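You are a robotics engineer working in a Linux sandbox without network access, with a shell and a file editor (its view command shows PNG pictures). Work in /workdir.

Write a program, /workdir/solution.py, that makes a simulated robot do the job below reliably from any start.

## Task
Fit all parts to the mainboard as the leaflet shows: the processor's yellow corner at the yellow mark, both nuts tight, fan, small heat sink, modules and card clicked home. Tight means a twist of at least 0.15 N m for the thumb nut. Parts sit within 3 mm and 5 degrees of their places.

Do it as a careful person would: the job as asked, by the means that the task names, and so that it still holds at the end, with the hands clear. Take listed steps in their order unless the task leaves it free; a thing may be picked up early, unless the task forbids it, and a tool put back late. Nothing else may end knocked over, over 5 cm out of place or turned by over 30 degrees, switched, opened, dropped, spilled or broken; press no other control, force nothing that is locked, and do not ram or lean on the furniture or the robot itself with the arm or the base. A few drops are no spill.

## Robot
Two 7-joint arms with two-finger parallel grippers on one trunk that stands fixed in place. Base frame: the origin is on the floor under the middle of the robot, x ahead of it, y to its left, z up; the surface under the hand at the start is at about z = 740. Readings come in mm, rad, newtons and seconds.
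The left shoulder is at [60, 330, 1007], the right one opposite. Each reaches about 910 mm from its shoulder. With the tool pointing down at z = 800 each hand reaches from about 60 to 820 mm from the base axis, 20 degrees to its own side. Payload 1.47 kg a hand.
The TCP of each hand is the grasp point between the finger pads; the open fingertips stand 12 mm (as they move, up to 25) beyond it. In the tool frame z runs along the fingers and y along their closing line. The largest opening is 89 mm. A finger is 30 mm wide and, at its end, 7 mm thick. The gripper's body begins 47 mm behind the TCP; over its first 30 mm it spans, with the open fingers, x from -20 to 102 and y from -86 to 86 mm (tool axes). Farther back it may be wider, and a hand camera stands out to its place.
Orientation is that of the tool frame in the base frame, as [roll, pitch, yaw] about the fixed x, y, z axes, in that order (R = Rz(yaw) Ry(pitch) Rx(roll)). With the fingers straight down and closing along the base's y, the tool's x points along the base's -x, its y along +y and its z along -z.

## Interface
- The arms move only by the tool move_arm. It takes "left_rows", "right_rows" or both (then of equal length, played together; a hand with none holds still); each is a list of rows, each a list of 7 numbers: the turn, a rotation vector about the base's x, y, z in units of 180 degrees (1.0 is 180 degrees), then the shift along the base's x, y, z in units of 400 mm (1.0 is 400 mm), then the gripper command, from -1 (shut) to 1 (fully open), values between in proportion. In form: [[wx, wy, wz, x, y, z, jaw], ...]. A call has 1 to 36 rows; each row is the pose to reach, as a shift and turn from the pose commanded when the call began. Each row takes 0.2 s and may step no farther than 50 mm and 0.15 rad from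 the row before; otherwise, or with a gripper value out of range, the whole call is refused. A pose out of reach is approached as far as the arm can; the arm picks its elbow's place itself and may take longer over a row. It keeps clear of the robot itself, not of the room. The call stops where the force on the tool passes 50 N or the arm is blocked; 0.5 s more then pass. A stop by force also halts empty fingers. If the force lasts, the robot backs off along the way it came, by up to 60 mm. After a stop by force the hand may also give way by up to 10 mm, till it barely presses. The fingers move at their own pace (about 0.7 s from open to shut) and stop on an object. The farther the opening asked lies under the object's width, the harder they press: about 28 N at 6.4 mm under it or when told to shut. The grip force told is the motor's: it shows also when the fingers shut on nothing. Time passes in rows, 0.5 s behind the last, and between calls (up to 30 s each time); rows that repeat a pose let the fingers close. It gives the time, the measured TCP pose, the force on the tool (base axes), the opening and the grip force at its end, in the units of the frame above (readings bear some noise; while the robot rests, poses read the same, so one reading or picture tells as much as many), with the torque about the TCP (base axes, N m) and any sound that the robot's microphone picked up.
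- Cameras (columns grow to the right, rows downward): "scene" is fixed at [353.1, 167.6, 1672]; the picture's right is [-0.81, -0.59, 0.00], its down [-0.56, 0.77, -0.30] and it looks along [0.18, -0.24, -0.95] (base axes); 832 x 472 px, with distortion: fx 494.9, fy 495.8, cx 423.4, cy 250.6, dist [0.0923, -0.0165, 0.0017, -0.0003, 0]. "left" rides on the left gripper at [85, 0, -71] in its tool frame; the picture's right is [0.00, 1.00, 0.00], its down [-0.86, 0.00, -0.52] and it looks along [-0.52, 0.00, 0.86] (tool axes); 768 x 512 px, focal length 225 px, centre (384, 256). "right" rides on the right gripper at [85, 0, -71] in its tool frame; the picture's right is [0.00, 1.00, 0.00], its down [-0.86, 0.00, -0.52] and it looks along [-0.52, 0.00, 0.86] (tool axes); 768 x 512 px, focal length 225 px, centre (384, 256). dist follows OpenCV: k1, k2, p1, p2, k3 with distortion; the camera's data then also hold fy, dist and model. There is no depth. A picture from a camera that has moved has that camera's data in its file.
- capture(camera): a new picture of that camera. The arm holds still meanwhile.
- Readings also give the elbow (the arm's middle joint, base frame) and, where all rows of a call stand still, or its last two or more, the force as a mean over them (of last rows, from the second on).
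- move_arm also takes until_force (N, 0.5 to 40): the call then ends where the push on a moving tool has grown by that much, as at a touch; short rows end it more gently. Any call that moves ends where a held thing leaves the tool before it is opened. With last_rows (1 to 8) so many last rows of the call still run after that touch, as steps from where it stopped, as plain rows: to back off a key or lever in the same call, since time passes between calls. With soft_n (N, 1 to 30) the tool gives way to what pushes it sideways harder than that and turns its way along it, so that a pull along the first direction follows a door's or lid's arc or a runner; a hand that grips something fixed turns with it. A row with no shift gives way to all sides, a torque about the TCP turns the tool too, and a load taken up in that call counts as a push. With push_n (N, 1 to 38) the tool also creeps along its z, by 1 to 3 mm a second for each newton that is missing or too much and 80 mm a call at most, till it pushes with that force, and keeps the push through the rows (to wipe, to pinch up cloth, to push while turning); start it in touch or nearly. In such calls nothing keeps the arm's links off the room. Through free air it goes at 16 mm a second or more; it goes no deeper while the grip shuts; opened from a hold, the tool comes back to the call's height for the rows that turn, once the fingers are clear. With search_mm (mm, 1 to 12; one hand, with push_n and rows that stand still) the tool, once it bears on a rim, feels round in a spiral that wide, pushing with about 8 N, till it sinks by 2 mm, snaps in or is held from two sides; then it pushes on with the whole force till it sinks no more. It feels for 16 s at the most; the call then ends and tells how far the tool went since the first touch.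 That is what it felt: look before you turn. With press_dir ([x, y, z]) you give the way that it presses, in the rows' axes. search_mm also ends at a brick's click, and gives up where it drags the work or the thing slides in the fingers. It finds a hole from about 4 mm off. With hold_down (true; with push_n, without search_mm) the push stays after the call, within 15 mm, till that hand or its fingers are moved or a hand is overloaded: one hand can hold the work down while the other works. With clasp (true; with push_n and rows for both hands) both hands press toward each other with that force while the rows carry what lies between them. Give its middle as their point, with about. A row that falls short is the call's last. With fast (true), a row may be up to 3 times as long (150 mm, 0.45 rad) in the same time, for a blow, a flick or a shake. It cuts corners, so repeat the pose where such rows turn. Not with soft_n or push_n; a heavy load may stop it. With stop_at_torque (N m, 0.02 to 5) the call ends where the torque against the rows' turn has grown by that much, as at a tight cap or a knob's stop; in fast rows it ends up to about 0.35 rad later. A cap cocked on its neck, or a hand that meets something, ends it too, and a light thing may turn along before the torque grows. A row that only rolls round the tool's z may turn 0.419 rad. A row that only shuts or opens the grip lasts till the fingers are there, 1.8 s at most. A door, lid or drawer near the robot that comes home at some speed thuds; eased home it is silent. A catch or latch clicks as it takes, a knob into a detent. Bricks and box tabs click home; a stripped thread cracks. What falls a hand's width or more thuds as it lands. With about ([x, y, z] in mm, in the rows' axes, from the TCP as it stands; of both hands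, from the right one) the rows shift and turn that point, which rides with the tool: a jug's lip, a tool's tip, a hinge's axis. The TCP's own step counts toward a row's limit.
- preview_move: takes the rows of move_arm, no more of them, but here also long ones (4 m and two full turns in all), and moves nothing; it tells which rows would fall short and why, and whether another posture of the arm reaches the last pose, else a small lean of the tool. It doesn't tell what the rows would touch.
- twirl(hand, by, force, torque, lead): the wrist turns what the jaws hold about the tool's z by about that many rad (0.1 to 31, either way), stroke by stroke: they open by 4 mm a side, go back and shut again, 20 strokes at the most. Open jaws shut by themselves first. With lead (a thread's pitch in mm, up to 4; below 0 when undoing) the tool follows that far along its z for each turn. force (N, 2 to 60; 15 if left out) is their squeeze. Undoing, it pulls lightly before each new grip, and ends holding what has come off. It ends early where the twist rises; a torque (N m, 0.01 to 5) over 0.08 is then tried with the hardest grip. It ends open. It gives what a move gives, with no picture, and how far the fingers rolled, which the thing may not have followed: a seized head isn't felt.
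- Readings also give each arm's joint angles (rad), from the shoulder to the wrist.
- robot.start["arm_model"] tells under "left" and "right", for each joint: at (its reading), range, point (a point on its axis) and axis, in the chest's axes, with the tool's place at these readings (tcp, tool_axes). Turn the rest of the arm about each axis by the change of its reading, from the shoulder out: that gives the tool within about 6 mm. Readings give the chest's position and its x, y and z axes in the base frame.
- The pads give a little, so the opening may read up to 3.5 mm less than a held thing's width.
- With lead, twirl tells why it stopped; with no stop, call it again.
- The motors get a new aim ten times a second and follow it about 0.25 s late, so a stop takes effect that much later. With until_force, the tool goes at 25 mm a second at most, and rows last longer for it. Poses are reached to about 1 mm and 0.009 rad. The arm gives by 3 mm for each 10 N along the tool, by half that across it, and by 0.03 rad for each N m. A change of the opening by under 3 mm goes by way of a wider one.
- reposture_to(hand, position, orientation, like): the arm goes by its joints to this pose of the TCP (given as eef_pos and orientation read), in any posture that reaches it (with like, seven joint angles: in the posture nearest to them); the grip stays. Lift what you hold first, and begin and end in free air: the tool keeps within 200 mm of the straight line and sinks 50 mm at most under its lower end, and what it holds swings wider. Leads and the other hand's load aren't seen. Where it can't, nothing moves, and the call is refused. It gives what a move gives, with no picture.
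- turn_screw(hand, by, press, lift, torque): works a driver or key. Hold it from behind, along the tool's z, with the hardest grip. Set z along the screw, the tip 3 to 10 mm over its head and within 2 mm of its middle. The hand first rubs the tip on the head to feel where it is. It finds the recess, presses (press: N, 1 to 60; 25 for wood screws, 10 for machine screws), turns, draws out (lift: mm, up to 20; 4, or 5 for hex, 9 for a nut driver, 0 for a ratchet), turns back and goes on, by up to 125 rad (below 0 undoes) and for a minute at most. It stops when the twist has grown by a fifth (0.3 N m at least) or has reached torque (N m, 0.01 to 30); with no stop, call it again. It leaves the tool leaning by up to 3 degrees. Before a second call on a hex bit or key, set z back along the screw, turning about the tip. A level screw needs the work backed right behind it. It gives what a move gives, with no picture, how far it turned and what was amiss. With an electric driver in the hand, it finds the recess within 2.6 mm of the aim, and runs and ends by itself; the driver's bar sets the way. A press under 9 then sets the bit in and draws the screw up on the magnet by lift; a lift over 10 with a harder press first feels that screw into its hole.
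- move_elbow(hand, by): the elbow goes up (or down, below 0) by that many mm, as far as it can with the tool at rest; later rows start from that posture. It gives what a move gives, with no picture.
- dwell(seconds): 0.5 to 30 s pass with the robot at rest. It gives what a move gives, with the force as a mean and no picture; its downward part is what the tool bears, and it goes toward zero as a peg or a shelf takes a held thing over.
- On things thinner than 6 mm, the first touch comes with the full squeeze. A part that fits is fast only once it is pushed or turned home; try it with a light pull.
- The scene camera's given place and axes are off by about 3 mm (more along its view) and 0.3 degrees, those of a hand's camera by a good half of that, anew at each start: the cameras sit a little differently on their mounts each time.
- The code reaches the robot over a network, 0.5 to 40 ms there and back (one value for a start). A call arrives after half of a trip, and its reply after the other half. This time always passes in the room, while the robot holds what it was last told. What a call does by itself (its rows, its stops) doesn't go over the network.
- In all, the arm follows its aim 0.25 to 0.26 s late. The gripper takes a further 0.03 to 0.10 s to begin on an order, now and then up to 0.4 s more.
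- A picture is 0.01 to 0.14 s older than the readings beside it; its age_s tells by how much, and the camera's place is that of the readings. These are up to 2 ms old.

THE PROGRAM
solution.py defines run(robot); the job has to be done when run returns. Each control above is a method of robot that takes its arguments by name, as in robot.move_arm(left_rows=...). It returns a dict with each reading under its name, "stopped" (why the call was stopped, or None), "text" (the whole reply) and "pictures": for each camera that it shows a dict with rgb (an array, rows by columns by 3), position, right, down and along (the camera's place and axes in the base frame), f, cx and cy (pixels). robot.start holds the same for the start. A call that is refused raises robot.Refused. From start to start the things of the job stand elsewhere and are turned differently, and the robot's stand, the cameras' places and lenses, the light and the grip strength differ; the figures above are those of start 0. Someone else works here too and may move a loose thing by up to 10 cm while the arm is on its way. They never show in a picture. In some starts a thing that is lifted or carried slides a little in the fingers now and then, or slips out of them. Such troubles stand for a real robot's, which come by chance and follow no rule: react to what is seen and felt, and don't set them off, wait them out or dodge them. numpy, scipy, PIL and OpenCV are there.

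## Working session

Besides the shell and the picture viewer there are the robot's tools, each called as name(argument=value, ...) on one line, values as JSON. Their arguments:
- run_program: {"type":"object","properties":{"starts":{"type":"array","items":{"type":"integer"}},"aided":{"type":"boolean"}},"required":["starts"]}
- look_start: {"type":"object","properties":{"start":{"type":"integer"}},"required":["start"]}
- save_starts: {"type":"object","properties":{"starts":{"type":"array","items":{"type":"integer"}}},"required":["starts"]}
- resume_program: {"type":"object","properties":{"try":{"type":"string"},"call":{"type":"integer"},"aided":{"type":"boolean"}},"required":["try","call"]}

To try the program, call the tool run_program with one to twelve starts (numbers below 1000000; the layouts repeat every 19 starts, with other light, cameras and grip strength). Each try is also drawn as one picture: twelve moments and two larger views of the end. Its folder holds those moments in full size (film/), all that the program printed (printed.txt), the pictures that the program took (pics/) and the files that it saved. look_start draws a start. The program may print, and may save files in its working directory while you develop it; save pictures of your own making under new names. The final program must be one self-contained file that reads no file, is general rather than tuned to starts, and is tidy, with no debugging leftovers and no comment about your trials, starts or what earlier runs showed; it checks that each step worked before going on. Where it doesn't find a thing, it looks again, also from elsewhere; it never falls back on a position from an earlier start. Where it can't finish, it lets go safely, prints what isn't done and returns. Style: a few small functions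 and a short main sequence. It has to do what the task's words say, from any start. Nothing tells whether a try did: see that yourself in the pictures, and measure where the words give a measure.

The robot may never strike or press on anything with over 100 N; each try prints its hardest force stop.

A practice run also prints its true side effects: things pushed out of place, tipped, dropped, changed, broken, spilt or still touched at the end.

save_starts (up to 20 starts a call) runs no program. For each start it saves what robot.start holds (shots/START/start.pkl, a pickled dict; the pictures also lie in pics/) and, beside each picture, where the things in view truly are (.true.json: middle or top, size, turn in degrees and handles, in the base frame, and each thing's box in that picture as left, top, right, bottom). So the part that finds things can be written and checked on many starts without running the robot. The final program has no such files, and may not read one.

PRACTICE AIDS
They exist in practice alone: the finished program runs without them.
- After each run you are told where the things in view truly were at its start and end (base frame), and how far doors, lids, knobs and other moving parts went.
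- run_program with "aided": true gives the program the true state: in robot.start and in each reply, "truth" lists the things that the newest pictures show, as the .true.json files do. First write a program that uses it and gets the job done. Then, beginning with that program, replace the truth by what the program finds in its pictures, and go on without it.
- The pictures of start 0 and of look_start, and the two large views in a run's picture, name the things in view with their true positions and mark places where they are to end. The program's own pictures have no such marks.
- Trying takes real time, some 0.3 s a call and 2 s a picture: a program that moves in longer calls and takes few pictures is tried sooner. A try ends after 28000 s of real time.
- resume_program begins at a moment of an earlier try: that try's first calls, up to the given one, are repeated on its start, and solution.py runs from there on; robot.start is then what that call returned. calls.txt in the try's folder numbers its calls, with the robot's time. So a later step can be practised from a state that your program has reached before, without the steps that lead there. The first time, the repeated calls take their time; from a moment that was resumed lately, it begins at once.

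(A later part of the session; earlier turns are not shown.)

```bash
cd /workdir; cat src/g_bench.py src/e_search.py
```

```text
# ---------------------------------------------------------------- what is where

SURVEYS = [((600, 85, -70), (600, 145, 105)), ((480, 230, 0), (700, 160, 60)), ((450, 60, -110), (680, 60, 120))]
IN_SLOT, IN_HAND, LOOSE_IN_HAND = (1, 1, 0.5, 1, 1, 1), (0.05, 0.05, 5, 0.05, 0.05, 0.05), (2, 2, 3, 2, 2, 2)
FLAT, TILTED = (5, 5, 0.5, 0.1, 0.1, 8), (5, 5, 5, 8, 8, 8)
MARGIN = np.array([[-40, -70], [15, 70]])
NEAR_SEAT = {"click": (2.5, 2.5, 8, 6, 6, 6), "press": (7, 7, 9, 15, 15, 20),
             "rest": (2.5, 2.5, 2.5, 5, 5, 30), "screw": (2, 2, 8, 6, 6, 30)}
SURE = 0.45


class Bench:
    """The two arms, and what is known about the things of the job."""

    def __init__(self, robot):
        self.ear = Ear()
        self.arms = [Arm(robot, name, self.ear) for name in ("right", "left")]
        self.board, holders, self.parts = kit()
        self.bases = [self.board, *holders]
        self.things = self.bases + self.parts
        self.area = None    # the corners of the part of the table that the work takes up
        self.misses = []    # poses of a hand in which it failed to grip

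    def scene(self, *without):
        return [(t.shape, t.frame) for t in self.things if t.known and t not in without]

    def use(self, arm):
        for other in self.arms:
            if other is not arm:
                other.park()

    def nearest_arm(self, frame):
        """Makes way for the arm that reaches a pose more easily, and returns it."""
        arm = min(self.arms, key=lambda arm: arm.stretch(arm.upright(*frame[:3, 3], 0)))
        self.use(arm)
        return arm

    def in_seat(self, part):
        """Whether a part is so near its seat that no more than a push is needed."""
        errors = abs(np.array([gap(seat, part.frame) for seat in part.alike(self.board.frame @ part.seat)]))
        return (errors < NEAR_SEAT[part.fastening]).all(1).any()

    def judge(self, thing, frame, views, slack=ON_TABLE, reaches=(14, 10, 2.5)):
        """The thing's pose refined from a guess, and how sure the views make it."""
        slack = np.sqrt(np.kron(np.eye(2), np.square(frame[:3, :3].T)) @ np.square(slack))
        carried = [t for t in self.things if t.base is thing]
        others = self.scene(thing, *carried) + [(t.shape, frame @ t.place) for t in carried]
        best = fit(thing.shape, frame, views, others, slack, reaches)
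        while thing.ribs and slack[0] > thing.ribs:
            beside = [fit(thing.shape, best[0] @ pose(x), views, others, slack, (2.5,)) for x in both([thing.ribs])]
            if max(score for _, score in beside) < best[1] + 0.02:
                break
            best = max(beside, key=lambda found: found[1])
        like = 1 if thing.shape.shiny else likeness(thing.shape, best[0], views, others)
        note('judge', thing.name, desc(best[0]), 'moved', gap(frame, best[0]).round(1), f'edges {best[1]:.2f} like {like:.2f}')
        return best[0], best[1] * min(1, like / 0.4)

    def confirm(self, thing, views, slack=ON_TABLE, reaches=(14, 10, 2.5)):
        """Whether the views show the thing about where it was; if so its pose is corrected."""
        frame, sure = self.judge(thing, thing.frame, views, slack, reaches)
        if sure > SURE:
            thing.put(frame, thing.base)
        note('   ', truth_of(thing))
        return sure > SURE

    def see(self, thing, arm, views):
        """Whether the views show a thing about where it was.  If not, it is looked for until it is found."""
        if not isinstance(thing, Part):
            return self.confirm(thing, views) or self.find_moved(thing, arm)
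        if thing.base is not None and not self.see(thing.base, arm, views):
            return False
        slack = (IN_SLOT, (4, 2.5)) if thing.base or thing.fallen else ()
        on_its_pin = thing.fastening == "screw" and not thing.fallen
        return self.confirm(thing, views, *slack) or on_its_pin or self.find_fallen(thing)

    def see_held(self, arm, views, slack, turns=(0,)):
        """Measures how far the held part has slid in the fingers, and which of these turns it has."""
        part = arm.held
        found = [self.judge(part, raised(part.frame @ pose(yaw=turn), -slide), views, slack, (6, 2.5)) + (slide,)
                 for turn in turns for slide in (0, 4)]
        frame, sure, _ = max(found, key=lambda f: f[1] - f[2] / 80)
        if sure > SURE:
            part.put(frame, arm)
        note('   held', truth_of(part))

    def search(self, thing, views, area):
        """Looks for a thing that stands on the table somewhere in an area."""
        group = [(thing.shape, np.eye(4))] + [(t.shape, t.place) for t in self.things if t.base is thing]
        found = [(*self.judge(thing, guess, views), merit)
                 for guess, merit in candidates(group, views, area, thing.period, 3)]
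        frame, sure, _ = max(found, key=lambda f: f[1] * f[2])
        if sure > SURE - 0.05:
            thing.put(frame)
        return sure > SURE - 0.05

    def surveys(self):
        """Looks over the whole table from more and more places; yields all its views so far."""
        views = []
        for stations in SURVEYS:
            for arm in self.arms:
                self.use(arm)
                new = [arm.look_at(x, y * arm.side, 230, twist) for x, y, twist in stations]
                gain = np.mean([table_gain(view) for view in new], 0).astype(np.float32)
                arm.gain = arm.gain * gain
                for view in new:
                    view.image *= gain
                views += new
            yield views

    def survey(self, wanted):
        for views in self.surveys():
            wanted = [thing for thing in wanted if not self.search(thing, views, TABLE_AREA)]
            if not wanted:
                return
        raise Trouble("not found: " + ", ".join(thing.name for thing in wanted))

    def calibrate(self, arm):
        """Corrects the camera's place on the hand, from the board seen with the hand turned three ways."""
        self.use(arm)
        views = [arm.look_at(*self.board.frame[:2, 3], 130, twist) for twist in (90, 0, -90)]
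        frame, mount, others = self.board.frame, arm.mount, self.scene(self.board)
        for reach in (8, 6, 4, 2.5, 2.5):
            edges = [visible_edges(BOARD, frame, view, others) for view in views]
            step, score = settle(
                lambda s: [v.project(moved(frame @ pose(s[0], s[1], 0, s[2]), e.points), v.camera @ nudge(s[3:]))
                           for v, e in zip(views, edges)], edges, views, (3, 3, 1, 2, 2, 2, 0.2, 0.2, 0.2), reach)
            frame, mount = frame @ pose(step[0], step[1], 0, step[2]), mount @ nudge(step[3:])
            for view in views:
                view.camera = view.hand @ mount
        note('calibrate', arm.name, gap(LENS, mount), f'{score:.2f}', desc(frame))
        if score > 0.55:
            arm.mount = mount
            self.board.put(frame)
        return score > 0.55

    def get_bearings(self):
        for arm in self.arms:
            arm.roll(arm.side * math.degrees(arm.joints[6]))
        self.survey([thing for thing in self.things if thing.base is None])
        corners = np.vstack([moved(frame, shape.corners) for shape, frame in self.scene()])
        self.area = np.array([corners.min(0), corners.max(0)])[:, :2]
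        for arm in self.arms[::-1]:
            if not self.calibrate(arm):
                self.find_moved(self.board, arm)
                self.calibrate(arm)

    def find_moved(self, thing, arm):
        """Finds a thing that has been pushed over the table, first near where it was."""
        note('RESULT find_moved', thing.name)
        spot = thing.frame[:2, 3]
        views = [arm.look_at(*spot, 190, twist) for twist in (-80, 80)]
        if not self.search(thing, views, spot + [[-160], [160]]):
            self.survey([thing])

    def around(self, spot, distance):
        """The corners of the part of the work area that is near a spot."""
        return np.clip(spot[:2] + [[-distance], [distance]], *self.area + MARGIN)

    def look_round(self, frame, height):
        """Three views of a place, from a hand that keeps off what stands behind the work."""
        arm, (x, y) = self.nearest_arm(frame), np.clip(frame[:2, 3], self.area[0], self.area[1] - (50, 0))
        twists = (100, 0, -100) if arm.twist(arm.aim) > 0 else (-100, 0, 100)
        return [arm.look_at(x, y, height, twist) for twist in twists]

    def usual_places(self, part, views):
        """How sure the views make it that a part is in its holder or at its seat; with its pose and its base."""
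        seats = [(self.board, raised(part.seat, height)) for height in ((0, 5) if part.fastening == "click" else (0,))]
        return [(*self.judge(part, base.frame @ place, views, IN_SLOT, (6, 2.5))[::-1], base)
                for base, place in (part.home, *seats) if base is not None]

    def suspects(self, part, views, area):
        """Yields the poses in an area at which the views suggest a part, the likeliest first."""
        for sure, frame, _ in self.usual_places(part, views):
            if sure > 0.3:
                yield frame
        scene = self.scene(part)
        witnesses, depth = [Witness(view, scene, part.shape.rough) for view in views], depth_gauge(scene)
        for _ in range(3):
            frame = tumbled(part.shape.rough, witnesses, depth, area)[0]
            yield frame
            for witness in witnesses:
                witness.dismiss(moved(frame, part.shape.middle))

    def examine(self, part, guess, views):
        """Whether close views show a part near a guess, lying any way up; if so its pose is corrected."""
        scene, spot = self.scene(part), moved(guess, part.shape.middle)
        witnesses, depth = [Witness(view, scene, part.shape.rough) for view in views], depth_gauge(scene)
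        found = [(sure + 0.15 + merit_of(frame, witnesses), frame, base)
                 for sure, frame, base in self.usual_places(part, views)
                 if sure > SURE and norm((moved(frame, part.shape.middle) - spot)[:2]) < 30]
        for wobble, slack in enumerate((FLAT, TILTED)):
            frames = tumbled(part.shape.rough, witnesses, depth, self.around(spot, 35), wobble)
            for frame in [*frames] + [guess] * wobble:
                frame, sure = self.judge(part, frame, views, slack, (6, 4, 2.5, 2.5))
                room, merit = clearance(part.shape, frame, scene), merit_of(frame, witnesses)
                score = sure + merit + 0.05 * min(0, room + 1) - 0.08 * wobble
                doubt = max(0, 0.2 - 4 * merit) if part.shape.shiny else 0
                if min(sure + merit / 4 - doubt, score) > SURE and room > -4 and merit > 0:
                    found += [(score, frame, None)] if plausible(part.shape, frame, views, scene, depth) else []
        if found:
            score, frame, base = max(found, key=lambda f: f[0])
            part.put(frame, base)
            part.fallen = base is None
            note('RESULT found', part.name, desc(frame), f'{score:.2f}', getattr(base, 'name', ''), truth_of(part))
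        return bool(found)

    def find_fallen(self, part):
        """Finds a part that has been dropped or moved, first near where it was, then all over the table."""
        views, spot = self.look_round(part.frame, 190), part.frame[:2, 3]
        for base in self.bases:
            if norm(base.frame[:2, 3] - spot) < 200 and not self.confirm(base, views):
                self.search(base, views, base.frame[:2, 3] + [[-130], [130]])
        near = self.suspects(part, views, self.around(spot, 190))
        far = (frame for views in self.surveys() for frame in self.suspects(part, views[-4:], self.area + MARGIN))
        for guess in itertools.chain(near, far):
            if self.examine(part, guess, self.look_round(guess @ pose(*part.shape.middle), 110)):
                return
        raise Trouble(f"the {part.name} cannot be found")


TABLE_AREA = np.array([[330.0, -440.0], [920.0, 440.0]])


def tones(colours):
    """Colours as brightness and hue, scaled so that 1 is a clear difference."""
    parts = colours @ OPPONENT.T.astype(np.float32)
    level, hue = parts[..., :1] + 30, parts[..., 1:]
    return np.concatenate([2 * np.log(level), 5 * hue / (level + norm(hue, axis=-1, keepdims=True))], -1)


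def match(a, b):
    return np.exp(-0.7 * np.square(a - b).sum(-1))


def grid_over(area, step):
    return np.stack(np.meshgrid(*(np.arange(a, b, step) for a, b in area.T), indexing="ij"), -1)


def lifted(points, height):
    return np.concatenate([points, np.full((*points.shape[:-1], 1), height)], -1)


def depth_gauge(scene):
    """A function that tells how deep points lie under the table, or under what is on it."""
    grid, eye = grid_over(TABLE_AREA, 2), np.array([600, 0, 1e5])
    rays = unit(lifted(grid, TABLE_Z).reshape(-1, 3) - eye)
    heights = np.maximum(eye[2] + render(scene, eye, rays)[0] * rays[:, 2], TABLE_Z)
    heights = cv2.erode(heights.reshape(grid.shape[:2]), np.ones((3, 3)))

    def depth(points):
        cells = np.clip(np.round((points[..., :2] - TABLE_AREA[0]) / 2).astype(int), 0, np.array(heights.shape) - 1)
        return heights[cells[..., 0], cells[..., 1]] - points[..., 2]
    return depth


def table_gain(view):
    """The factors that bring the bare table in a picture to its plain grey."""
    colours, seen = view.colours(lifted(grid_over(np.array([[420, -220], [780, 220]]), 6), TABLE_Z))
    colours = colours[seen & (np.ptp(colours, axis=-1) < 0.25 * colours.mean(-1))]
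    bright = np.argsort(colours.sum(1))[len(colours) // 2:len(colours) * 9 // 10]
    return GREY / np.median(colours[bright], 0)


def candidates(group, views, area, period=360, count=4, step=3.0):
    """The poses on the table where a group of shapes, seen from above, best matches the views."""
    corners = np.vstack([moved(frame, shape.corners) for shape, frame in group])[:, :2]
    extent = np.array([corners.min(0) - 7, corners.max(0) + 7])
    spots = grid_over(extent, math.sqrt(np.ptp(extent, axis=0).prod() / 600)).reshape(-1, 2)
    ranges, colours = render(group, np.array([0, 0, 1e4]), unit(lifted(spots, -1e4)))
    heights = np.round(np.maximum(1e4 - ranges, 0) / 4) * 4
    exposed = (heights - heights[:, None] < 8 + 0.8 * norm(spots - spots[:, None], axis=-1)).all(1)
    spots, heights, colours = spots[exposed], heights[exposed], colours[exposed]
    kinds, kind = np.unique(np.c_[heights, colours], axis=0, return_inverse=True)
    grid, pad = grid_over(area, step), int(norm(spots, axis=1).max() / step) + 2
    fields = []
    for height in np.unique(heights):
        pictured, seen = zip(*(view.colours(lifted(grid, TABLE_Z + height)) for view in views))
        pictured, seen = tones(np.array(pictured)), np.array(seen)
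        for colour in kinds[kinds[:, 0] == height, 1:]:
            field = ((match(pictured, tones(colour)) * seen).sum(0) + 0.1) / (seen.sum(0) + 0.5)
            fields.append(np.pad(field.astype(np.float32), pad))
    yaws, weights = np.arange(0, period, min(10, 200 // pad)), rarity(colours)
    inner = (colours != GREY).any(1).astype(int)
    weights = (weights / np.bincount(inner, weights)[inner]).tolist()
    scores = np.zeros((len(yaws), 2, *grid.shape[:2]), np.float32)
    for score, yaw in zip(scores, yaws):
        cells = np.round(spots @ pose(yaw=yaw)[:2, :2].T / step).astype(int) + pad
        for (i, j), k, half, weight in zip(cells, kind, inner, weights):
            score[half] += weight * fields[k][i:i + grid.shape[0], j:j + grid.shape[1]]
    scores = scores[:, 0] * scores[:, 1] ** 2
    found = []
    for _ in range(count):
        turn, i, j = np.unravel_index(scores.argmax(), scores.shape)
        found.append((pose(*grid[i, j], TABLE_Z, yaws[turn]), float(scores[turn, i, j])))
        alike = abs((yaws - yaws[turn] + period / 2) % period - period / 2) < 50
        scores[alike[:, None, None] & (norm(grid - grid[i, j], axis=-1) < 10 + pad)] = 0
    return found


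def likeness(shape, frame, views, others=()):
    """How well the colours in the views agree with the shape, where it should be in sight."""
    total = worth = 0.0
    for view in views:
        corners = view.project(moved(frame, shape.corners))
        extent = np.clip([corners.min(0), corners.max(0) + 1], 0, view.image.shape[1::-1])
        pixels = grid_over(extent, max(1, math.sqrt(np.ptp(extent, axis=0).prod() / 1500))).reshape(-1, 2)
        eye, rays = view.camera[:3, 3], view.rays(pixels)
        ranges, colours = render([(shape, frame)], eye, rays)
        front = view.inside(pixels) & (ranges < render(list(others) + view.hidden, eye, rays)[0])
        if front.sum() > 10:
            agree = match(tones(view.sample(pixels[None, front])[0]), tones(colours[front]))
            weights = rarity(colours[front])
            total, worth = total + agree @ weights, worth + weights.sum()
    return total / (worth + 1)
```

View /workdir/runs/036_start248/pics/022_left.png

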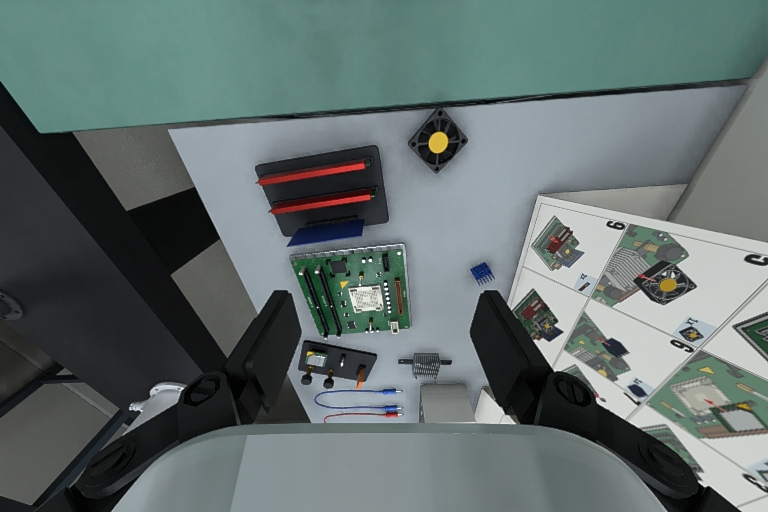

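```bash
cd /workdir; cat src/c_kit.py; ls runs/036_start248; cat dev/trace.py | head -90
```

```text
# ---------------------------------------------------------------- the kit

def triangle(x, y, leg, height):
    return prism([(x, y), (x + leg, y), (x, y + leg)], height - 0.5, height, YELLOW)


def both(values=(1,)):
    return [sign * value for value in values for sign in (-1, 1)]


def guides(x, y, half, leg, wall, high, colour):
    """Four angled guides at the corners of a square on the board."""
    return [box(x + a * (half - along / 2), y + b * (half - across / 2), along / 2, across / 2, 15.5, high, colour)
            for a in both() for b in both() for along, across in ((leg, wall), (wall, leg))]


BOARD = Shape(
    [box(0, 0, 89.4, 89.4, 0, 7.6, STEEL, 2), box(0, 0, 85, 85, 9.1, 15.5, GREEN, 1),
     box(0, 18, 26, 26, 15.5, 20, WHITE), triangle(-37.1, -19.1, 14.3, 15.7),
     box(-66, -15, 11, 11, 15.5, 17, DARK), box(62, -20, 9, 6.2, 15.5, 17, DARK),
     box(0, 72, 36.1, 4.25, 15.5, 26, BROWN), box(-68, 58, 12.8, 4.4, 15.5, 27, PITCH),
     box(68, 58, 15, 6.5, 15.5, 26, WHITE)]
    + [box(0, y, 70, 3.9, 15.5, 23.6, PITCH) for y in (-43, -67)]
    + [box(x, y, 1.5, 3.9, 23.6, 32, PITCH) for x in both([68.5]) for y in (-43, -67)]
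    + [box(x, y, 1.8, 2.2, 15.5, 36, WHITE) for x in both([72]) for y in (-43, -67)]
    + guides(0, 18, 23.5, 13, 2.8, 27.2, WHITE) + guides(-66, -15, 15.5, 7.6, 2, 21.8, PITCH)
    + [disc(x, y, 3.1, 15.5, 26.5, PITCH, 6, STEEL)
       for x, y in [(x, 53) for x in range(-30, 31, 10)] + [(-75.5, 26), (-75.5, 36), (76, 6), (76, 16), (76, 26)]]
    + [disc(x, y, 2.8, 15.5, 16.5, STEEL, 8) for x in both([79]) for y in both([79])]
    + [disc(x, 18, 4, 15.5, 28.5, BRASS, 6) for x in both([50])]
    + [disc(x, 18, 2.5, 28.5, 45, STEEL, 6) for x in both([50])])
PARTS_HOLDER = Shape(
    [box(0, 0, 50, 78, 0, 8, BLACK, 3), box(-24, -44, 13, 13, 8, 18, BLACK),
     box(-26, 8, 13.5, 4.9, 8, 17, BLACK), box(0, 54, 15.5, 6.5, 8, 17, BLACK)]
    + [disc(30, y, 1.9, 8, 18, BLACK, 4) for y in (-6, -52)])
CARD_HOLDER = Shape(
    [box(0, 0, 50, 78, 0, 8, BLACK, 3), box(35, 0, 4, 36, 8, 17, BLACK)]
    + [box(x, 0, 3.9, 70, 8, 15, BLACK) for x in (-35, 0)])
PROCESSOR = Shape(
    [box(0, 0, 20, 20, 2, 4, MOSS), box(0, 0, 18, 18, 0, 2, GOLD), triangle(-19.6, -19.6, 13.2, 4.2),
     prism([(15.8, -15.8), (15.8, 15.8), (-15.8, 15.8), (-15.8, -7.9), (-7.9, -15.8)], 4, 6.85, STEEL)])
SINK_FOOT = [box(0, 0, 26, 26, 0, 7, ALLOY), box(0, 0, 25, 25.8, 7, 7.1, DARK),
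             box(0, 0, 58.2, 7.2, 4.6, 5.9, BLACK, 1)]
LARGE_SINK = Shape(
    SINK_FOOT + [box(x, 0, 0.5, 26, 7, 25.6, FINS) for x in np.linspace(-25.5, 25.5, 13)],
    rough=SINK_FOOT + [box(0, 0, 25, 26, 7, 25.6, FINS)] + [box(x, 0, 0.5, 26, 7, 25.6, ALLOY) for x in both([25.5])])
NUT = Shape([disc(0, 0, 10.8, 22.7, 32.5, DARK), disc(0, 0, 4.6, 3, 22.7, GOLD, 8), disc(0, 0, 6.2, 0, 3, GOLD, 8)])
FAN = Shape([box(0, 0, 25, 25, 0, 15, BLACK, 2), disc(0, 0, 10.9, 14, 15.1, YELLOW)])
SMALL_SINK = Shape([box(0, 0, 13, 13, 0, 3, SKY), box(0, 0, 13, 13, 3, 18, BLUE)])
FLASH = Shape([box(0, 0, 13.6, 3.5, 12, 38, ORANGE), box(0, 0, 12, 3, 0, 12, BLACK),
               box(0, 0, 11.4, 3.6, 18, 32, WHITE)])
CELL = Shape([disc(0, 0, 10, -1.5, 1.5, STEEL, 16)], shiny=True)
CARD = Shape([box(0, 0, 45.8, 0.8, 12.5, 58.5, NAVY), box(0, 0, 33, 0.8, 0, 12.5, GOLD),
              box(0, -3.1, 13, 2.3, 21, 44.3, BRASS)])
MEMORY = Shape([box(0, 0, 61.6, 3, 9.7, 32.2, RED), box(0, 0, 66.5, 0.8, 6, 30.5, GREEN),
                box(0, 0, 66.5, 0.8, 0, 6, GOLD), box(-31, -2.8, 24, 0.3, 13, 30, WHITE)])


@dataclasses.dataclass(eq=False)
class Thing:
    """Something of the job.  Its place is kept relative to its base: a holder, a hand or the board."""
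    name: str
    shape: Shape
    base: object = None
    place: np.ndarray = None
    period: int = 360       # it looks and fits the same after this turn
    ribs: float = 0         # pitch of a pattern along x that can mislead a fit

    @property
    def frame(self):
        return self.place if self.base is None else self.base.frame @ self.place

    @property
    def known(self):
        return self.place is not None and getattr(self.base, "known", True)

    def alike(self, frame):
        """The poses that cannot be told from this one."""
        return [frame @ pose(yaw=turn) for turn in range(0, 360, self.period)]

    def put(self, frame, base=None):
        self.base, self.place = base, frame if base is None else inv(base.frame) @ frame


@dataclasses.dataclass(eq=False)
class Part(Thing):
    seat: np.ndarray = None   # its pose on the board
    pinches: tuple = ()       # closing axes, middle and half sizes of the blocks that the fingers can grip
    fastening: str = "click"
    push: float = 4           # the force that brings it home, N
    entry: float = 12         # height over the seat where it may first touch the board
    release: float = 0        # height over the seat where the hand has to let go of it
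    slotted: bool = False     # whether it stands in a long slot
    sways: bool = False       # whether it can lean in its slot even after it has clicked
    flanked: bool = False     # whether the fingers have room at its seat only along y
    turns: tuple = (0,)       # the turns that look alike from below, though they do not fit alike
    fallen: bool = False      # whether it may lie any way up
    home: tuple = None

    def __post_init__(self):
        self.home = self.base, self.place


def kit():
    """The board, the holders, and the parts in the order of the leaflet."""
    board = Thing("mainboard", BOARD)
    rack, stand = Thing("parts holder", PARTS_HOLDER), Thing("card holder", CARD_HOLDER)
    parts = [
        Part("processor", PROCESSOR, rack, pose(-24, -44, 18),
             seat=pose(0, 18, 20), fastening="press", push=10, release=8.4, turns=(0, 90, 180, 270),
             pinches=(("xy", (0, 0, 3), (20, 20, 1)), ("z", (0, 0, 3.4), (14, 14, 3.4)))),
        Part("large heat sink", LARGE_SINK, period=180, ribs=4.25,
             seat=pose(0, 18, 26.8), fastening="rest", entry=16,
             pinches=(("y", (0, 0, 13), (26, 26, 12.6)), ("x", (0, 0, 16.6), (26, 26, 9)))),
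        *(Part(f"{which} thumb nut", NUT, rack, pose(30, y, 8), period=30,
               seat=pose(x, 18, 32.7), fastening="screw", entry=14, release=4.9,
               pinches=(("y", (0, 0, 27.6), (1, 10.8, 4.9)), ("y", (0, 0, 13), (1, 4.6, 9)),
                        ("y", (0, 0, 1.5), (1, 6.2, 1.5)), ("z", (0, 0, 16.25), (4, 4, 16.25))))
          for which, y, x in (("first", -6, 50), ("second", -52, -50))),
        Part("fan", FAN, period=90,
             seat=pose(0, 18, 51.5), push=10, entry=8, flanked=True,
             pinches=(("y", (0, 0, 7.5), (23, 25, 7.5)), ("z", (0, 0, 7.5), (24, 24, 7.5)))),
        Part("small heat sink", SMALL_SINK, period=90,
             seat=pose(-66, -15, 16.8), push=10, entry=6,
             pinches=(("y", (0, 0, 9), (13, 13, 9)), ("z", (0, 0, 9), (13, 13, 9)))),
        Part("flash module", FLASH, rack, pose(0, 54, 8), period=180,
             seat=pose(68, 58, 17), push=15,
             pinches=(("y", (0, 0, 25), (13.6, 3.5, 13)), ("x", (0, 0, 25), (13.6, 3.5, 13)),
                      ("z", (0, 0, 19), (12, 3, 19)))),
        Part("clock cell", CELL, rack, pose(-26, 8, 18, roll=90), period=45,
             seat=pose(-68, 58, 26.6, roll=90), fastening="rest", release=0.6,
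             pinches=(("z", (0, 0, 0), (7, 7, 1.5)), ("y", (0, 0, 0), (1, 10, 1.5)))),
        Part("video card", CARD, stand, pose(35, 0, 8, 90, 0, 2),
             seat=pose(0, 72, 16.8), push=21, slotted=True,
             pinches=(("y", (0, -2.3, 32.6), (13, 3.1, 11.6)), ("y", (0, 0, 35.5), (45, 0.8, 23)),
                      ("xz", (0, -3.1, 32.65), (13, 2.3, 11.65)), ("z", (0, 0, 29.25), (33, 0.8, 29.25)))),
        *(Part(f"{which} memory module", MEMORY, stand, pose(x, 0, 8, 90, 0, 2),
               seat=pose(0, y, 17), push=25, entry=16, slotted=True, sways=True,
               pinches=(("y", (0, 0, 21), (61, 3.2, 11.2)), ("z", (0, 0, 16.1), (61, 0.8, 16.1))))
          for which, x, y in (("first", 0, -43), ("second", -35, -67)))]
    return board, [rack, stand], parts
calls.txt
film
film.png
log.txt
pics
printed.txt
solution.py
v001.pkl
v002.pkl
v003.pkl
v004.pkl
v005.pkl
v006.pkl
v007.pkl
v008.pkl
v009.pkl
v010.pkl
v011.pkl
v012.pkl


import pickle as _pk, re
np.set_printoptions(precision=2, suppress=True, linewidth=200)
_T = {'n': 0, 'calls': 0, 'truth': None, 't': 0}
_LOG = open('log.txt', 'a', buffering=1)
def note(*a): print(' ', *a, file=_LOG)
def trace(a, frames, options):
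    import sys
    f = sys._getframe(2)
    while f.f_code.co_name in ('go', 'travel', 'follow', 'jaws', 'shift'): f = f.f_back
    e = a.frame[:3, 3] - frames[-1][:3, 3]
    note(f"#{_T['calls']} {_T['t']:.0f}s {a.name[0]} {f.f_code.co_name} n{len(frames)} {options or ''} at {a.frame[:3,3].round(1)} e {e.round(1)} {gap(frames[-1], a.frame)[3:].round(1)} f {a.force.round(1)} w {a.width} q7 {_T[a.name][6]:.2f} tw {a.twist(a.frame):.0f} st {a.stretch(a.frame):.0f}", _T['heard'] or '', a.stopped[:60])
    if (norm(e) > 4 or norm(gap(frames[-1], a.frame)[3:]) > 3) and not options and len(frames) <= 36 or _T.get('verbose'):
        note('      joints', np.array(a.joints), 'text', ' | '.join(l for l in _T['text'].split('\n') if not re.match(r'(left|right|chest)[_ ]|time', l))[:500])
def desc(T): return f"{T[:3,3].round(1)} yaw {yaw_of(T):.1f} tilt {gap(pose(*T[:3,3],yaw_of(T)),T)[3:5].round(1)}"
_read0 = Arm.read
def _read(s, rep):
    _T['t'] = rep['time']; _T['text'] = rep.get('text', ''); _T[s.name] = rep[s.name + '_joint angles']; _T['heard'] = rep.get('heard'); _T['calls'] += rep is not s.robot.start
    _read0(s, rep)
Arm.read = _read
def _look(s):
    s.read(s.robot.dwell(seconds=0.5)); s.check_hold()
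    cap = s.robot.capture(camera=s.name); s.ear.listen(cap); p = cap['pictures'][s.name]; _T['calls'] += 1; _T['n'] += 1
    v = View(p, s); v.id = _T['n']; v.truth = cap.get('truth')
    _T['truth'] = cap.get('truth')
    _pk.dump(dict(jpg=cv2.imencode('.png', p['rgb'])[1], f=p['f'], cx=p['cx'], cy=p['cy'], frame=s.frame, mount=s.mount, gain=s.gain, width=s.width, name=s.name, truth=cap.get('truth'), call=_T['calls'], things=[(t.name, t.frame if t.known else None, getattr(t.base, 'name', None)) for t in _T['bench'].things] if 'bench' in _T else None), open(f"v{_T['n']:03d}.pkl", 'wb'))
    note(f"#{_T['calls']} look v{_T['n']:03d}")
    return v
Arm.look = _look

def truth_of(thing):
    th = _T['truth']
    if not th: return ''
    th = th['things'] if isinstance(th, dict) else th
    key = thing.name.replace('first ', '').replace('second ', '')
    c = [t for t in th if t['name'] == key or t['name'] == 'processor ' + key]
    if not c: return 'unseen'
    mid = moved(thing.frame, (thing.shape.low + thing.shape.high) / 2)
    t = min(c, key=lambda t: norm(mid - t['centre']))
    return f"truth-est {(np.array(t['centre']) - mid).round(1)} yaw {t.get('yaw')} tilt {t.get('tilt')}"

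def told(h):
    hand = h.frame @ h.grip.hand; tip = (h.grip.hand @ pose(z=fingertip(h.grip.width)))[:3, 3]
    return f"[{h.arm.name[0]} {h.cost:.1f} w{h.grip.width:.0f} tip {tip.round(1)} tilt {tilt_of(hand):.0f} st {h.arm.stretch(hand):.0f} tw {h.arm.twist(hand):.0f}]"

_listen0 = Ear.listen
def _listen(s, rep):
    _listen0(s, rep)
    if rep.get('heard'): note('RESULT heard' if rep['heard'] != 'snap' else 'heard', rep['heard'], s.catches)
Ear.listen = _listen
```

```bash
cd /workdir; awk '/===== clock cell/,/===== video card/' runs/036_start245/log.txt | cut -c1-220 | head -70
```

```text
  ===== clock cell
  plan clock cell 21.6 [r 9.1 w3 tip [ 9.1  6.6 -0. ] tilt 15 st 462 tw -66] [r 12.5 w3 tip [ 9.1  6.6 -0. ] tilt 30 st 633 tw -78]
  #632 1008s r cross n8  at [ 555.8 -176.1  827.5] e [0.2 0.3 0.6] [0.1 0.1 0.1] f [-0.7  0.2 -0.2] w 14.1 q7 -1.13 tw -65 st 471  
  #634 look v065
  judge parts holder [ 546.6 -232.1  740. ] yaw -90.3 tilt [0. 0.] moved [ 0.6 -0.7 -0.  -0.   0.  -0. ] edges 0.79 like 0.86
      truth-est [0.4 1.1 2. ] yaw -90.0 tilt 0
  judge clock cell [ 555.  -205.8  757.7] yaw -0.5 tilt [-35.2 -85. ] moved [-0.   0.4 -0.3 -0.2  0.1 -0. ] edges 0.89 like 1.00
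      truth-est [-0.   0.8  0.3] yaw -90.0 tilt 1
  #635 1010s r take n2  at [ 555.3 -181.8  807. ] e [ 0.1  0.1 -0.2] [ 0.1 -0.  -0.1] f [-0.2 -0.2 -0.4] w 14.1 q7 -1.14 tw -65 st 466  
  #636 1012s r take n8 {'until_force': 5} at [ 555.5 -188.   783.2] e [0.4 0.4 0.1] [ 0.1  0.1 -0.1] f [ 0.2  0.5 -0.8] w 14.1 q7 -1.15 tw -66 st 462  
  #637 1013s r take n1  at [ 555.5 -188.   783.2] e [0.2 0.2 0.1] [ 0.1  0.1 -0. ] f [ 0.2  0.  -0. ] w 3.4 q7 -1.15 tw -66 st 462  
  #638 1015s r pick n5  at [ 555.4 -187.9  802.9] e [ 0.   0.2 -0.3] [ 0.  0. -0.] f [ 0.4 -0.2  0.5] w 3.4 q7 -1.16 tw -66 st 463  
  #639 1018s r cross n12  at [743.3  21.1 873.3] e [ 0.4  0.6 -0.1] [-0.2 -0.4 -0.2] f [ 0.3 -0.1  0.2] w 3.4 q7 -1.33 tw -78 st 637  
  #641 look v066
  judge clock cell [744.   26.3 843.6] yaw -6.2 tilt [ -0.3 -90.3] moved [ 0.8  0.   0.  -0.  -0.   0. ] edges 0.43 like 1.00
  judge clock cell [744.   26.3 843.3] yaw -6.2 tilt [ -0.3 -90.3] moved [ 4.5 -0.  -0.   0.   0.  -0. ] edges 0.43 like 1.00
     held truth-est [-0.   0.7  1.2] yaw -96.0 tilt 44
  judge mainboard [678.3 -36.3 740. ] yaw -96.2 tilt [-0. -0.] moved [ 1.  -0.1 -0.   0.  -0.   0.1] edges 0.84 like 0.63
      truth-est [ 0.7  1.3 -0.5] yaw -96.0 tilt 0
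  #642 1020s r line_up n3  at [743.2  19.6 821. ] e [ 0.5 -0.   0.6] [ 0.  -0.2 -0. ] f [-0.9  0.2 -1.3] w 3.4 q7 -1.38 tw -78 st 633  
  #644 look v067
  judge clock cell [743.8  24.8 791.1] yaw -6.2 tilt [ -0.2 -90. ] moved [0.9 0.  0.  0.  0.  0. ] edges 0.49 like 1.00
  judge clock cell [743.8  24.8 790.2] yaw -6.2 tilt [ -0.2 -90. ] moved [ 3.9 -0.   0.   0.   0.  -0. ] edges 0.49 like 1.00
     held truth-est [ 0.2  0.2 -0.1] yaw -96.0 tilt 44
  judge mainboard [678.  -36.2 740. ] yaw -96.2 tilt [-0. -0.] moved [-0.1 -0.2 -0.   0.  -0.   0. ] edges 0.79 like 0.62
      truth-est [ 1.   1.2 -0.5] yaw -96.0 tilt 0
  #645 1023s r insert n3 {'until_force': 4} at [743.1  19.4 811.2] e [ 0.6 -0.3  0.3] [-0.1 -0.2  0. ] f [-0.1  1.1 -0.4] w 3.4 q7 -1.39 tw -78 st 633  
  #646 1026s r insert n11 {'until_force': 3} at [742.4  19.4 796.1] e [-0.1 -0.3 -0.4] [-0.1  0.3 -0.1] f [-1.2  0.1  0.1] w 3.4 q7 -1.42 tw -79 st 631  
        rel [ 0.  -0.2 -1.4]
  #647 1026s r press n1  at [742.5  19.5 796.1] e [ 0.1 -0.2  1. ] [-0.1  0.2 -0.1] f [-0.9  0.5  2.3] w 3.4 q7 -1.42 tw -79 st 631  
        rel [ 0.1 -0.1 -1.4]
  #648 1027s r press n1  at [742.5  19.5 796. ] e [ 0.2 -0.2  1.7] [-0.   0.1 -0.1] f [-0.9 -0.8  3.7] w 3.4 q7 -1.42 tw -79 st 631  
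        rel [ 0.1 -0.1 -1.5]
  #649 1028s r press n1  at [742.6  19.5 796. ] e [ 0.3 -0.1  2.2] [-0.1  0.2  0. ] f [-1.4 -0.3  3.9] w 3.4 q7 -1.42 tw -79 st 631  
        rel [ 0.2 -0.  -1.5]
  #650 1028s r press n1  at [742.6  19.6 796. ] e [0.4 0.  2.5] [-0.1  0.1 -0.1] f [-1.7 -2.   4.4] w 3.4 q7 -1.42 tw -79 st 631  
        rel [ 0.3  0.  -1.5]
  RESULT insert clock cell [ 0.3  0.  -1.5] False
  #651 1029s r unload n1  at [742.6  19.6 796. ] e [0.4 0.2 0.2] [-0.1  0.1  0. ] f [-0.3 -0.3  3. ] w 3.4 q7 -1.42 tw -79 st 631  
  #652 1030s r unload n1  at [742.3  19.4 796. ] e [-0.1 -0.1 -0.8] [-0.1  0.  -0.1] f [0.5 0.3 2. ] w 3.4 q7 -1.42 tw -79 st 630  
  #653 1031s r let_go n1  at [741.6  19.7 795.2] e [-0.7  0.3 -1.3] [ 0.2 -0.1  0.2] f [-0.3 -0.1  3.6] w 10.2 q7 -1.41 tw -78 st 631  
  #654 1032s r let_go n2  at [741.4  19.3 795.4] e [-0.8  0.4 -1.5] [ 0.3 -0.1  0.2] f [-0.8  0.9  2.7] w 9.7 q7 -1.41 tw -78 st 631  
  #655 1033s r let_go n2  at [741.8  18.  796.3] e [-0.4 -0.4 -1.4] [-0.  -0.3 -0. ] f [0.3 0.2 0.4] w 10.0 q7 -1.42 tw -78 st 630  
  #656 1034s r let_go n2  at [741.7  18.  797.5] e [-0.4  0.1 -1.1] [-0.  -0.3 -0. ] f [ 0.2 -0.3  0.4] w 10.0 q7 -1.42 tw -78 st 629  
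  #657 1035s r let_go n2  at [741.7  17.3 799.9] e [-0.3  0.2  0. ] [-0.1  0.3 -0.1] f [-0.4 -0.2  0.5] w 10.0 q7 -1.43 tw -79 st 628  
  #658 1036s r let_go n2  at [742.3  15.9 800.8] e [ 0.4 -0.5 -0.4] [-0.1  0.2 -0.1] f [-1.3 -0.5  0.1] w 10.0 q7 -1.43 tw -79 st 628  
  #659 1037s r let_go n2  at [742.   15.1 803. ] e [ 0.3  0.2 -0.8] [-0.  -0.3 -0. ] f [ 0.  -0.9 -0.4] w 10.0 q7 -1.42 tw -79 st 629  
  #660 1038s r let_go n2  at [741.9  13.4 806.8] e [ 0.4  0.5 -0.4] [-0.  -0.3 -0. ] f [ 0.2  0.1 -0.7] w 10.0 q7 -1.42 tw -79 st 628  
  #661 1038s r let_go n2  at [740.9   9.4 812.2] e [-0.2 -0.4 -0.2] [0.1 0.2 0.2] f [ 0.   0.1 -0.1] w 10.0 q7 -1.43 tw -79 st 626  
  #662 1040s r let_go n3  at [740.   -3.2 834.6] e [ 0.5  0.1 -0.2] [0.1 0.2 0.2] f [ 0.  -0.3  0.7] w 10.0 q7 -1.44 tw -80 st 621  
  #664 look v068
  judge mainboard [678.4 -36.1 740. ] yaw -96.2 tilt [-0. -0.] moved [-0.2  0.3 -0.   0.  -0.   0. ] edges 0.82 like 0.50
      truth-est [ 0.6  1.1 -0.5] yaw -96.0 tilt 0
  judge clock cell [743.4  25.2 766.6] yaw -6.2 tilt [ -0. -90.] moved [ 0.  -0.1 -0.   0.  -0.   0. ] edges 0.87 like 1.00
      truth-est [-0.4  0.8 -0.6] yaw -97.0 tilt 45
  ===== clock cell
  ===== video card
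```

```bash
cd /workdir; cat src/h_plan.py; cat dev/replay.py | head -60; cat dev/cands.py | head -50
```

```text
# ---------------------------------------------------------------- choosing grips

PLAY = 11            # how much wider than a part the fingers open
HANDOVER_COST, LIMIT = 14, 80
ACROSS = {"x": pose(yaw=90), "y": pose(), "z": pose(roll=90)}

Grip = collections.namedtuple("Grip", "cost hand width")      # the hand's pose in the part's frame
Hold = collections.namedtuple("Hold", "cost arm grip frame")  # an arm with a grip on the part at a pose


def cheapest(*choices):
    return min(choices, key=lambda choice: choice[0])


def pinch_grips(block, half_x, width, half_z):
    """Grips that close along the y axis of a block: from all round, at several places and depths."""
    face = np.insert(grid_over(np.array([[-1, -1], [1.01, 1.01]]), 0.05).reshape(-1, 2) * (half_x, half_z), 1, 0, 1)
    full = min(1, 15 / max(half_x, half_z)) * min(1, 9 / min(half_x, half_z))
    for angle in range(0, 360, 10):
        x, _, z = (face @ pose(pitch=angle)[:3, :3]).T
        for aside in np.linspace(-1, 1, 9) * (x.max() + 11):
            under = z[abs(x - aside) < 15]
            for depth in (1.5, 2.5, 5, 7.5, 10, 13, 18):
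                share = min(1, (under < under.min() + depth).sum() / len(face) / full)
                hand = block @ pose(pitch=angle) @ pose(aside, 0, under.min() + depth - fingertip(width))
                yield Grip(1.5 * (1 - share) + 12 / depth + abs(aside) / 8, hand, width)


@functools.cache
def grips(shape, pinches):
    """All grips in which the fingers touch the part only where they should, also on their way in."""
    def free(hand, width):
        claw = hand_shape(round(width + 2))
        trail = claw.dots[claw.dots[:, 2] > 0] - np.linspace(0, 6, 5)[:, None, None] * (0, 0, 1)
        return shape.distance(moved(hand, np.vstack(trail)), 1) > 0 and clearance(claw, hand, [(shape, np.eye(4))]) > 0

    found = []
    for rank, (axes, middle, halves) in enumerate(pinches):
        for axis in axes:
            half_x, half_y, half_z = abs(np.array(halves) @ ACROSS[axis][:3, :3])
            found += [Grip(cost + 2.5 * rank, hand @ pose(yaw=flip), width)
                      for cost, hand, width in pinch_grips(pose(*middle) @ ACROSS[axis], half_x, 2 * half_y, half_z)
                      if free(hand, width) for flip in (0, 180)]
    return found


def crowding(bench, hand, width, play, *without):
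    """How little room the hand has at a pose, open and shut; infinite if none."""
    wide, shut = hand_shape(round(width + play)), hand_shape(round(width))
    room = moved(hand, shut.corners)[:, 2].min() + 0.5 - TABLE_Z
    for shape in (wide, shut):
        room = min(room, clearance(shape, hand, bench.scene(*without))) if room >= 0 else room
    x, y, height = moved(raised(hand, -TABLE_Z), wide.corners).T
    (_, right), (far, left) = bench.area
    beyond = max(0, *(x - far - 10 - height / 2), *(np.maximum(right - y, y - left)[height < 100] - 25))
    missed = sum(norm(gap(hand, miss)) < 25 for miss in bench.misses)
    return max(0, 2 - room) + beyond / 4 + 10 * missed if room >= 0 else math.inf


def buried(scene, hands, widths):
    """A quick test of many poses of the hand: whether a corner of it is under the table or in something on it."""
    depth, (widths, kinds) = depth_gauge(scene), np.unique(widths, return_inverse=True)
    corners = np.array([hand_shape(round(width)).corners for width in widths]).swapaxes(0, 1)
    placed = ((hands[:, :3, :3] @ corner[kinds, :, None])[..., 0] + hands[:, :3, 3] for corner in corners)
    return np.any([depth(points) > 0.5 for points in placed], 0)


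def holds(bench, part, frames, play):
    """For each arm and grip on the part at one of these poses: the least it may cost, and a function for the Hold."""
    choices = grips(part.shape, part.pinches)
    hands = np.array(frames)[:, None] @ np.array([grip.hand for grip in choices])
    tilts = tilt_of(hands)
    usable = tilts < 66
    widths = np.broadcast_to([grip.width + play for grip in choices], usable.shape)
    usable[usable.copy()] = ~buried(bench.scene(part), hands[usable], widths[usable])
    costs = np.where(usable, tilts / 10 + np.maximum(tilts - 55, 0), np.inf) + [grip.cost for grip in choices]
    costs = np.hstack([costs + arm.strain(hands) for arm in bench.arms])

    @functools.cache
    def hold(number):
        arm, grip = bench.arms[number // len(choices)], choices[number % len(choices)]
        best = Hold(math.inf, arm, grip, frames[0])
        for turn in np.argsort(costs[:, number]):
            if costs[turn, number] < best.cost:
                cost = costs[turn, number] + crowding(bench, frames[turn] @ grip.hand, grip.width, play, part)
                best = cheapest(best, Hold(cost, arm, grip, frames[turn]))
        return best
    return costs.min(0), hold


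def affordable(costs, hold):
    """A spread of the possible Holds, with more of the cheap ones."""
    numbers = np.argsort(costs)[:(costs < LIMIT).sum()]
    ranks = np.unique((np.linspace(0, 1, 1500, endpoint=False) ** 2 * len(numbers)).astype(int))
    numbers = numbers[ranks[:len(numbers)]]
    return sorted((hold(number) for number in numbers if hold(number).cost < LIMIT), key=lambda found: found.cost)


def handover(part, givers, takers, limit):
    """A cheap pair of Holds, one for each arm, that can be on the part together."""
    def best_of(pairs, best):
        for giver, taker in sorted(pairs, key=lambda pair: pair[0].cost + pair[1].cost):
            cost = giver.cost + taker.cost + HANDOVER_COST
            if cost < best[0] and giver.arm is not taker.arm and giver.grip.hand[:3, 2] @ taker.grip.hand[:3, 2] < 0.4:
                scene = [(hand_shape(round(giver.grip.width + 4)), giver.grip.hand)]
                room = clearance(hand_shape(round(taker.grip.width + PLAY - 2)), taker.grip.hand, scene)
                best = cheapest(best, (cost + max(0, 3 - room) if room > 0.5 else math.inf, giver, taker))
        return best

    takers = [Hold(cost, arm, grip._replace(hand=turn @ grip.hand), frame @ inv(turn))
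              for cost, arm, grip, frame in takers for turn in part.alike(np.eye(4))]
    shares = np.random.default_rng(0).random((100000 if givers and takers else 0, 2)) ** 2
    ranks = np.unique((shares * (len(givers), len(takers))).astype(int), axis=0)
    best = best_of([(givers[i], takers[j]) for i, j in ranks], (limit, None, None))
    if best[1] is not None:
        best = best_of([(best[1], taker) for taker in takers], best)
        best = best_of([(giver, best[2]) for giver in givers], best)
    return best


def fitting_holds(bench, part):
    seats = part.alike(raised(bench.board.frame @ part.seat, part.release + 0.5))
    return holds(bench, part, seats[::2] if part.flanked else seats, PLAY - 4)


def plan(bench, part):
    """The Holds for picking the part up and for fitting it, or None; their arms differ if it has to change hands."""
    picks, pick_hold = holds(bench, part, part.alike(part.frame), PLAY)
    fits, fit_hold = fitting_holds(bench, part)
    best = LIMIT, None, None
    for number in np.argsort(picks + fits):
        if picks[number] + fits[number] < best[0] and pick_hold(number).cost + fits[number] < best[0]:
            best = cheapest(best, (pick_hold(number).cost + fit_hold(number).cost, pick_hold(number), fit_hold(number)))
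    if best[0] > picks.min() + fits.min() + HANDOVER_COST:
        best = cheapest(best, handover(part, affordable(picks, pick_hold), affordable(fits, fit_hold), best[0]))
    if best[1] is None:
        best = LIMIT, next(iter(affordable(picks, pick_hold)), None), None
    note('plan', part.name, f'{best[0]:.1f}', *(told(h) for h in best[1:] if h))
    return best[1:]


def plan_taking(bench, giver):
    """The Hold with which the other arm can take over what an arm holds and fit it, or None."""
    part = giver.held
    giving = Hold(0, giver, Grip(0, inv(part.place), giver.span), part.frame)
    return handover(part, [giving], affordable(*fitting_holds(bench, part)), LIMIT)[2]
"""replay.py RUN STARTS NAME far|close [nth,...]: runs the finder again on the view triples of a run."""
exec(open('/workdir/dev/off.py').read())
import re
def truth_of(*a): return ''
def triples(run,st):
    L=open(f'/workdir/runs/{run:03d}_start{st}/log.txt').read().split('\n'); looks=[]; out=[]; name=None
    for i,l in enumerate(L):
        m=re.search(r'look v(\d+)',l)
        if m: looks.append(int(m[1]))
        m=re.match(r'  judge (.*?) \[',l)
        if m and (m[1] in KIT) and isinstance(KIT[m[1]],Part):
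            if len(looks)==3 and looks[0]>11: out.append((m[1],looks))
            looks=[]
        elif re.search(r'RESULT|=====|plan ',l): looks=[]
    return out
def setup(run,st,name,ids):
    vs=[V(run,st,i) for i in ids]; b=fake(st%19); T={t.name:t for t in b.things}
    for n,f in known(V(run,st,11)).items(): T[n].put(f,T[n].base)
    c=np.vstack([moved(f,s.corners) for s,f in b.scene()]); b.area=np.array([c.min(0),c.max(0)])[:,:2]
    for n,f in known(vs[0]).items(): T[n].put(f,T[n].base)
    part=T[name]; key=name.replace('first ','').replace('second ','')
    ts=[t for v in vs for t in tru(v,key) if t['name'] in (key,'processor '+key)]
    others=[moved(t.frame,t.shape.middle) for t in b.parts if t is not part and t.shape is part.shape]
    ts=[t for t in ts if all(norm(o-t['centre'])>8 for o in others)]
    return b,part,vs,(ts[0] if ts else None)
if __name__=='__main__':
  run=int(sys.argv[1]); mode=sys.argv[4]; only=set(map(int,sys.argv[5].split(','))) if len(sys.argv)>5 else None
  for st in map(int,sys.argv[2].split(',')):
    for name,ids in triples(run,st):
        if sys.argv[3] not in name or only and ids[0] not in only: continue
        b,part,vs,t=setup(run,st,name,ids); far=vs[0].hand[2,3]>900; spot=vs[1].hand[:2,3]; t0=time.time()
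        if far!=(mode=='far'): continue
        c=np.array(t['centre']) if t else np.zeros(3); out=f"{st} v{ids[0]} {name[-9:]} {c} d{norm(c[:2]-spot):.0f}"
        def note(*a):
            global out
            if a[0]=='RESULT found': out+=f' -> {a[3]} {a[4]}'
        if far:
            for g in b.suspects(part,vs,b.around(spot,190)):
                d=norm((moved(g,part.shape.middle)-c)[:2]); out+=f' /{d:.0f}'
                if d<25: break
            else: out+=' MISS'
        elif b.examine(part,pose(*spot,750)@pose(*-part.shape.middle),vs):
            f=part.frame; out+=f' err {(moved(f,part.shape.middle)-c).round(1)} t{np.degrees(np.arccos(np.clip(f[2,2],-1,1))):.0f}'
        else: out+=' none'
        print(out,f'{time.time()-t0:.0f}s',flush=True)
"""cands.py OUT NAME run:st,st ...: features of every candidate that examine weighs."""
_a=__import__('sys').argv; __name__='x'
exec(open('/workdir/dev/replay.py').read())
def note(*a): pass
res=[]
for arg in _a[3:]:
  run,sts=arg.split(':'); run=int(run)
  for st in map(int,sts.split(',')):
    seen=[]
    for name,ids in triples(run,st):
        if _a[2] not in name: continue
        b,part,views,t=setup(run,st,name,ids)
        if views[0].hand[2,3]>900: continue
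        spot=np.r_[views[1].hand[:2,3],750]; c=np.array(t['centre']) if t else np.zeros(3)
        if norm(c[:2]-spot[:2])<65 and spot[0]>b.area[1,0]-55: spot[:2]=c[:2]+5
        if any(norm(spot-s)<20 and norm(c-c0)<3 for s,c0 in seen): continue
        seen.append((spot,c)); scene=b.scene(part); out=[]
        witnesses,depth=[Witness(v,scene,part.shape.rough) for v in views],depth_gauge(scene)
        def feat(frame,sure,kind):
            E=[visible_edges(part.shape,frame,v,scene) for v in views]
            out.append(dict(kind=kind,frame=frame,sure=sure,merit=merit_of(frame,witnesses),room=clearance(part.shape,frame,scene),n=[len(e.points) for e in E],low=moved(frame,part.shape.corners)[:,2].min()-740,deep=depth(moved(frame,skin(part.shape)[0][:1000]+part.shape.middle)).max(),err=norm(moved(frame,part.shape.middle)-c)))
        for sure,frame,base in b.usual_places(part,views):
            if norm(moved(frame,part.shape.middle)[:2]-spot[:2])<30: feat(frame,sure,2)
        for wobble,slack in enumerate((FLAT,TILTED)):
            for frame in tumbled(part.shape.rough,witnesses,depth,b.around(spot,35),wobble): feat(*b.judge(part,frame,views,slack,(6,4,2.5,2.5)),wobble)
        res.append(dict(run=run,st=st,ids=ids,name=name,d=norm(c[:2]-spot[:2]),c=c,out=out)); pickle.dump(res,open(_a[1],'wb'))
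```

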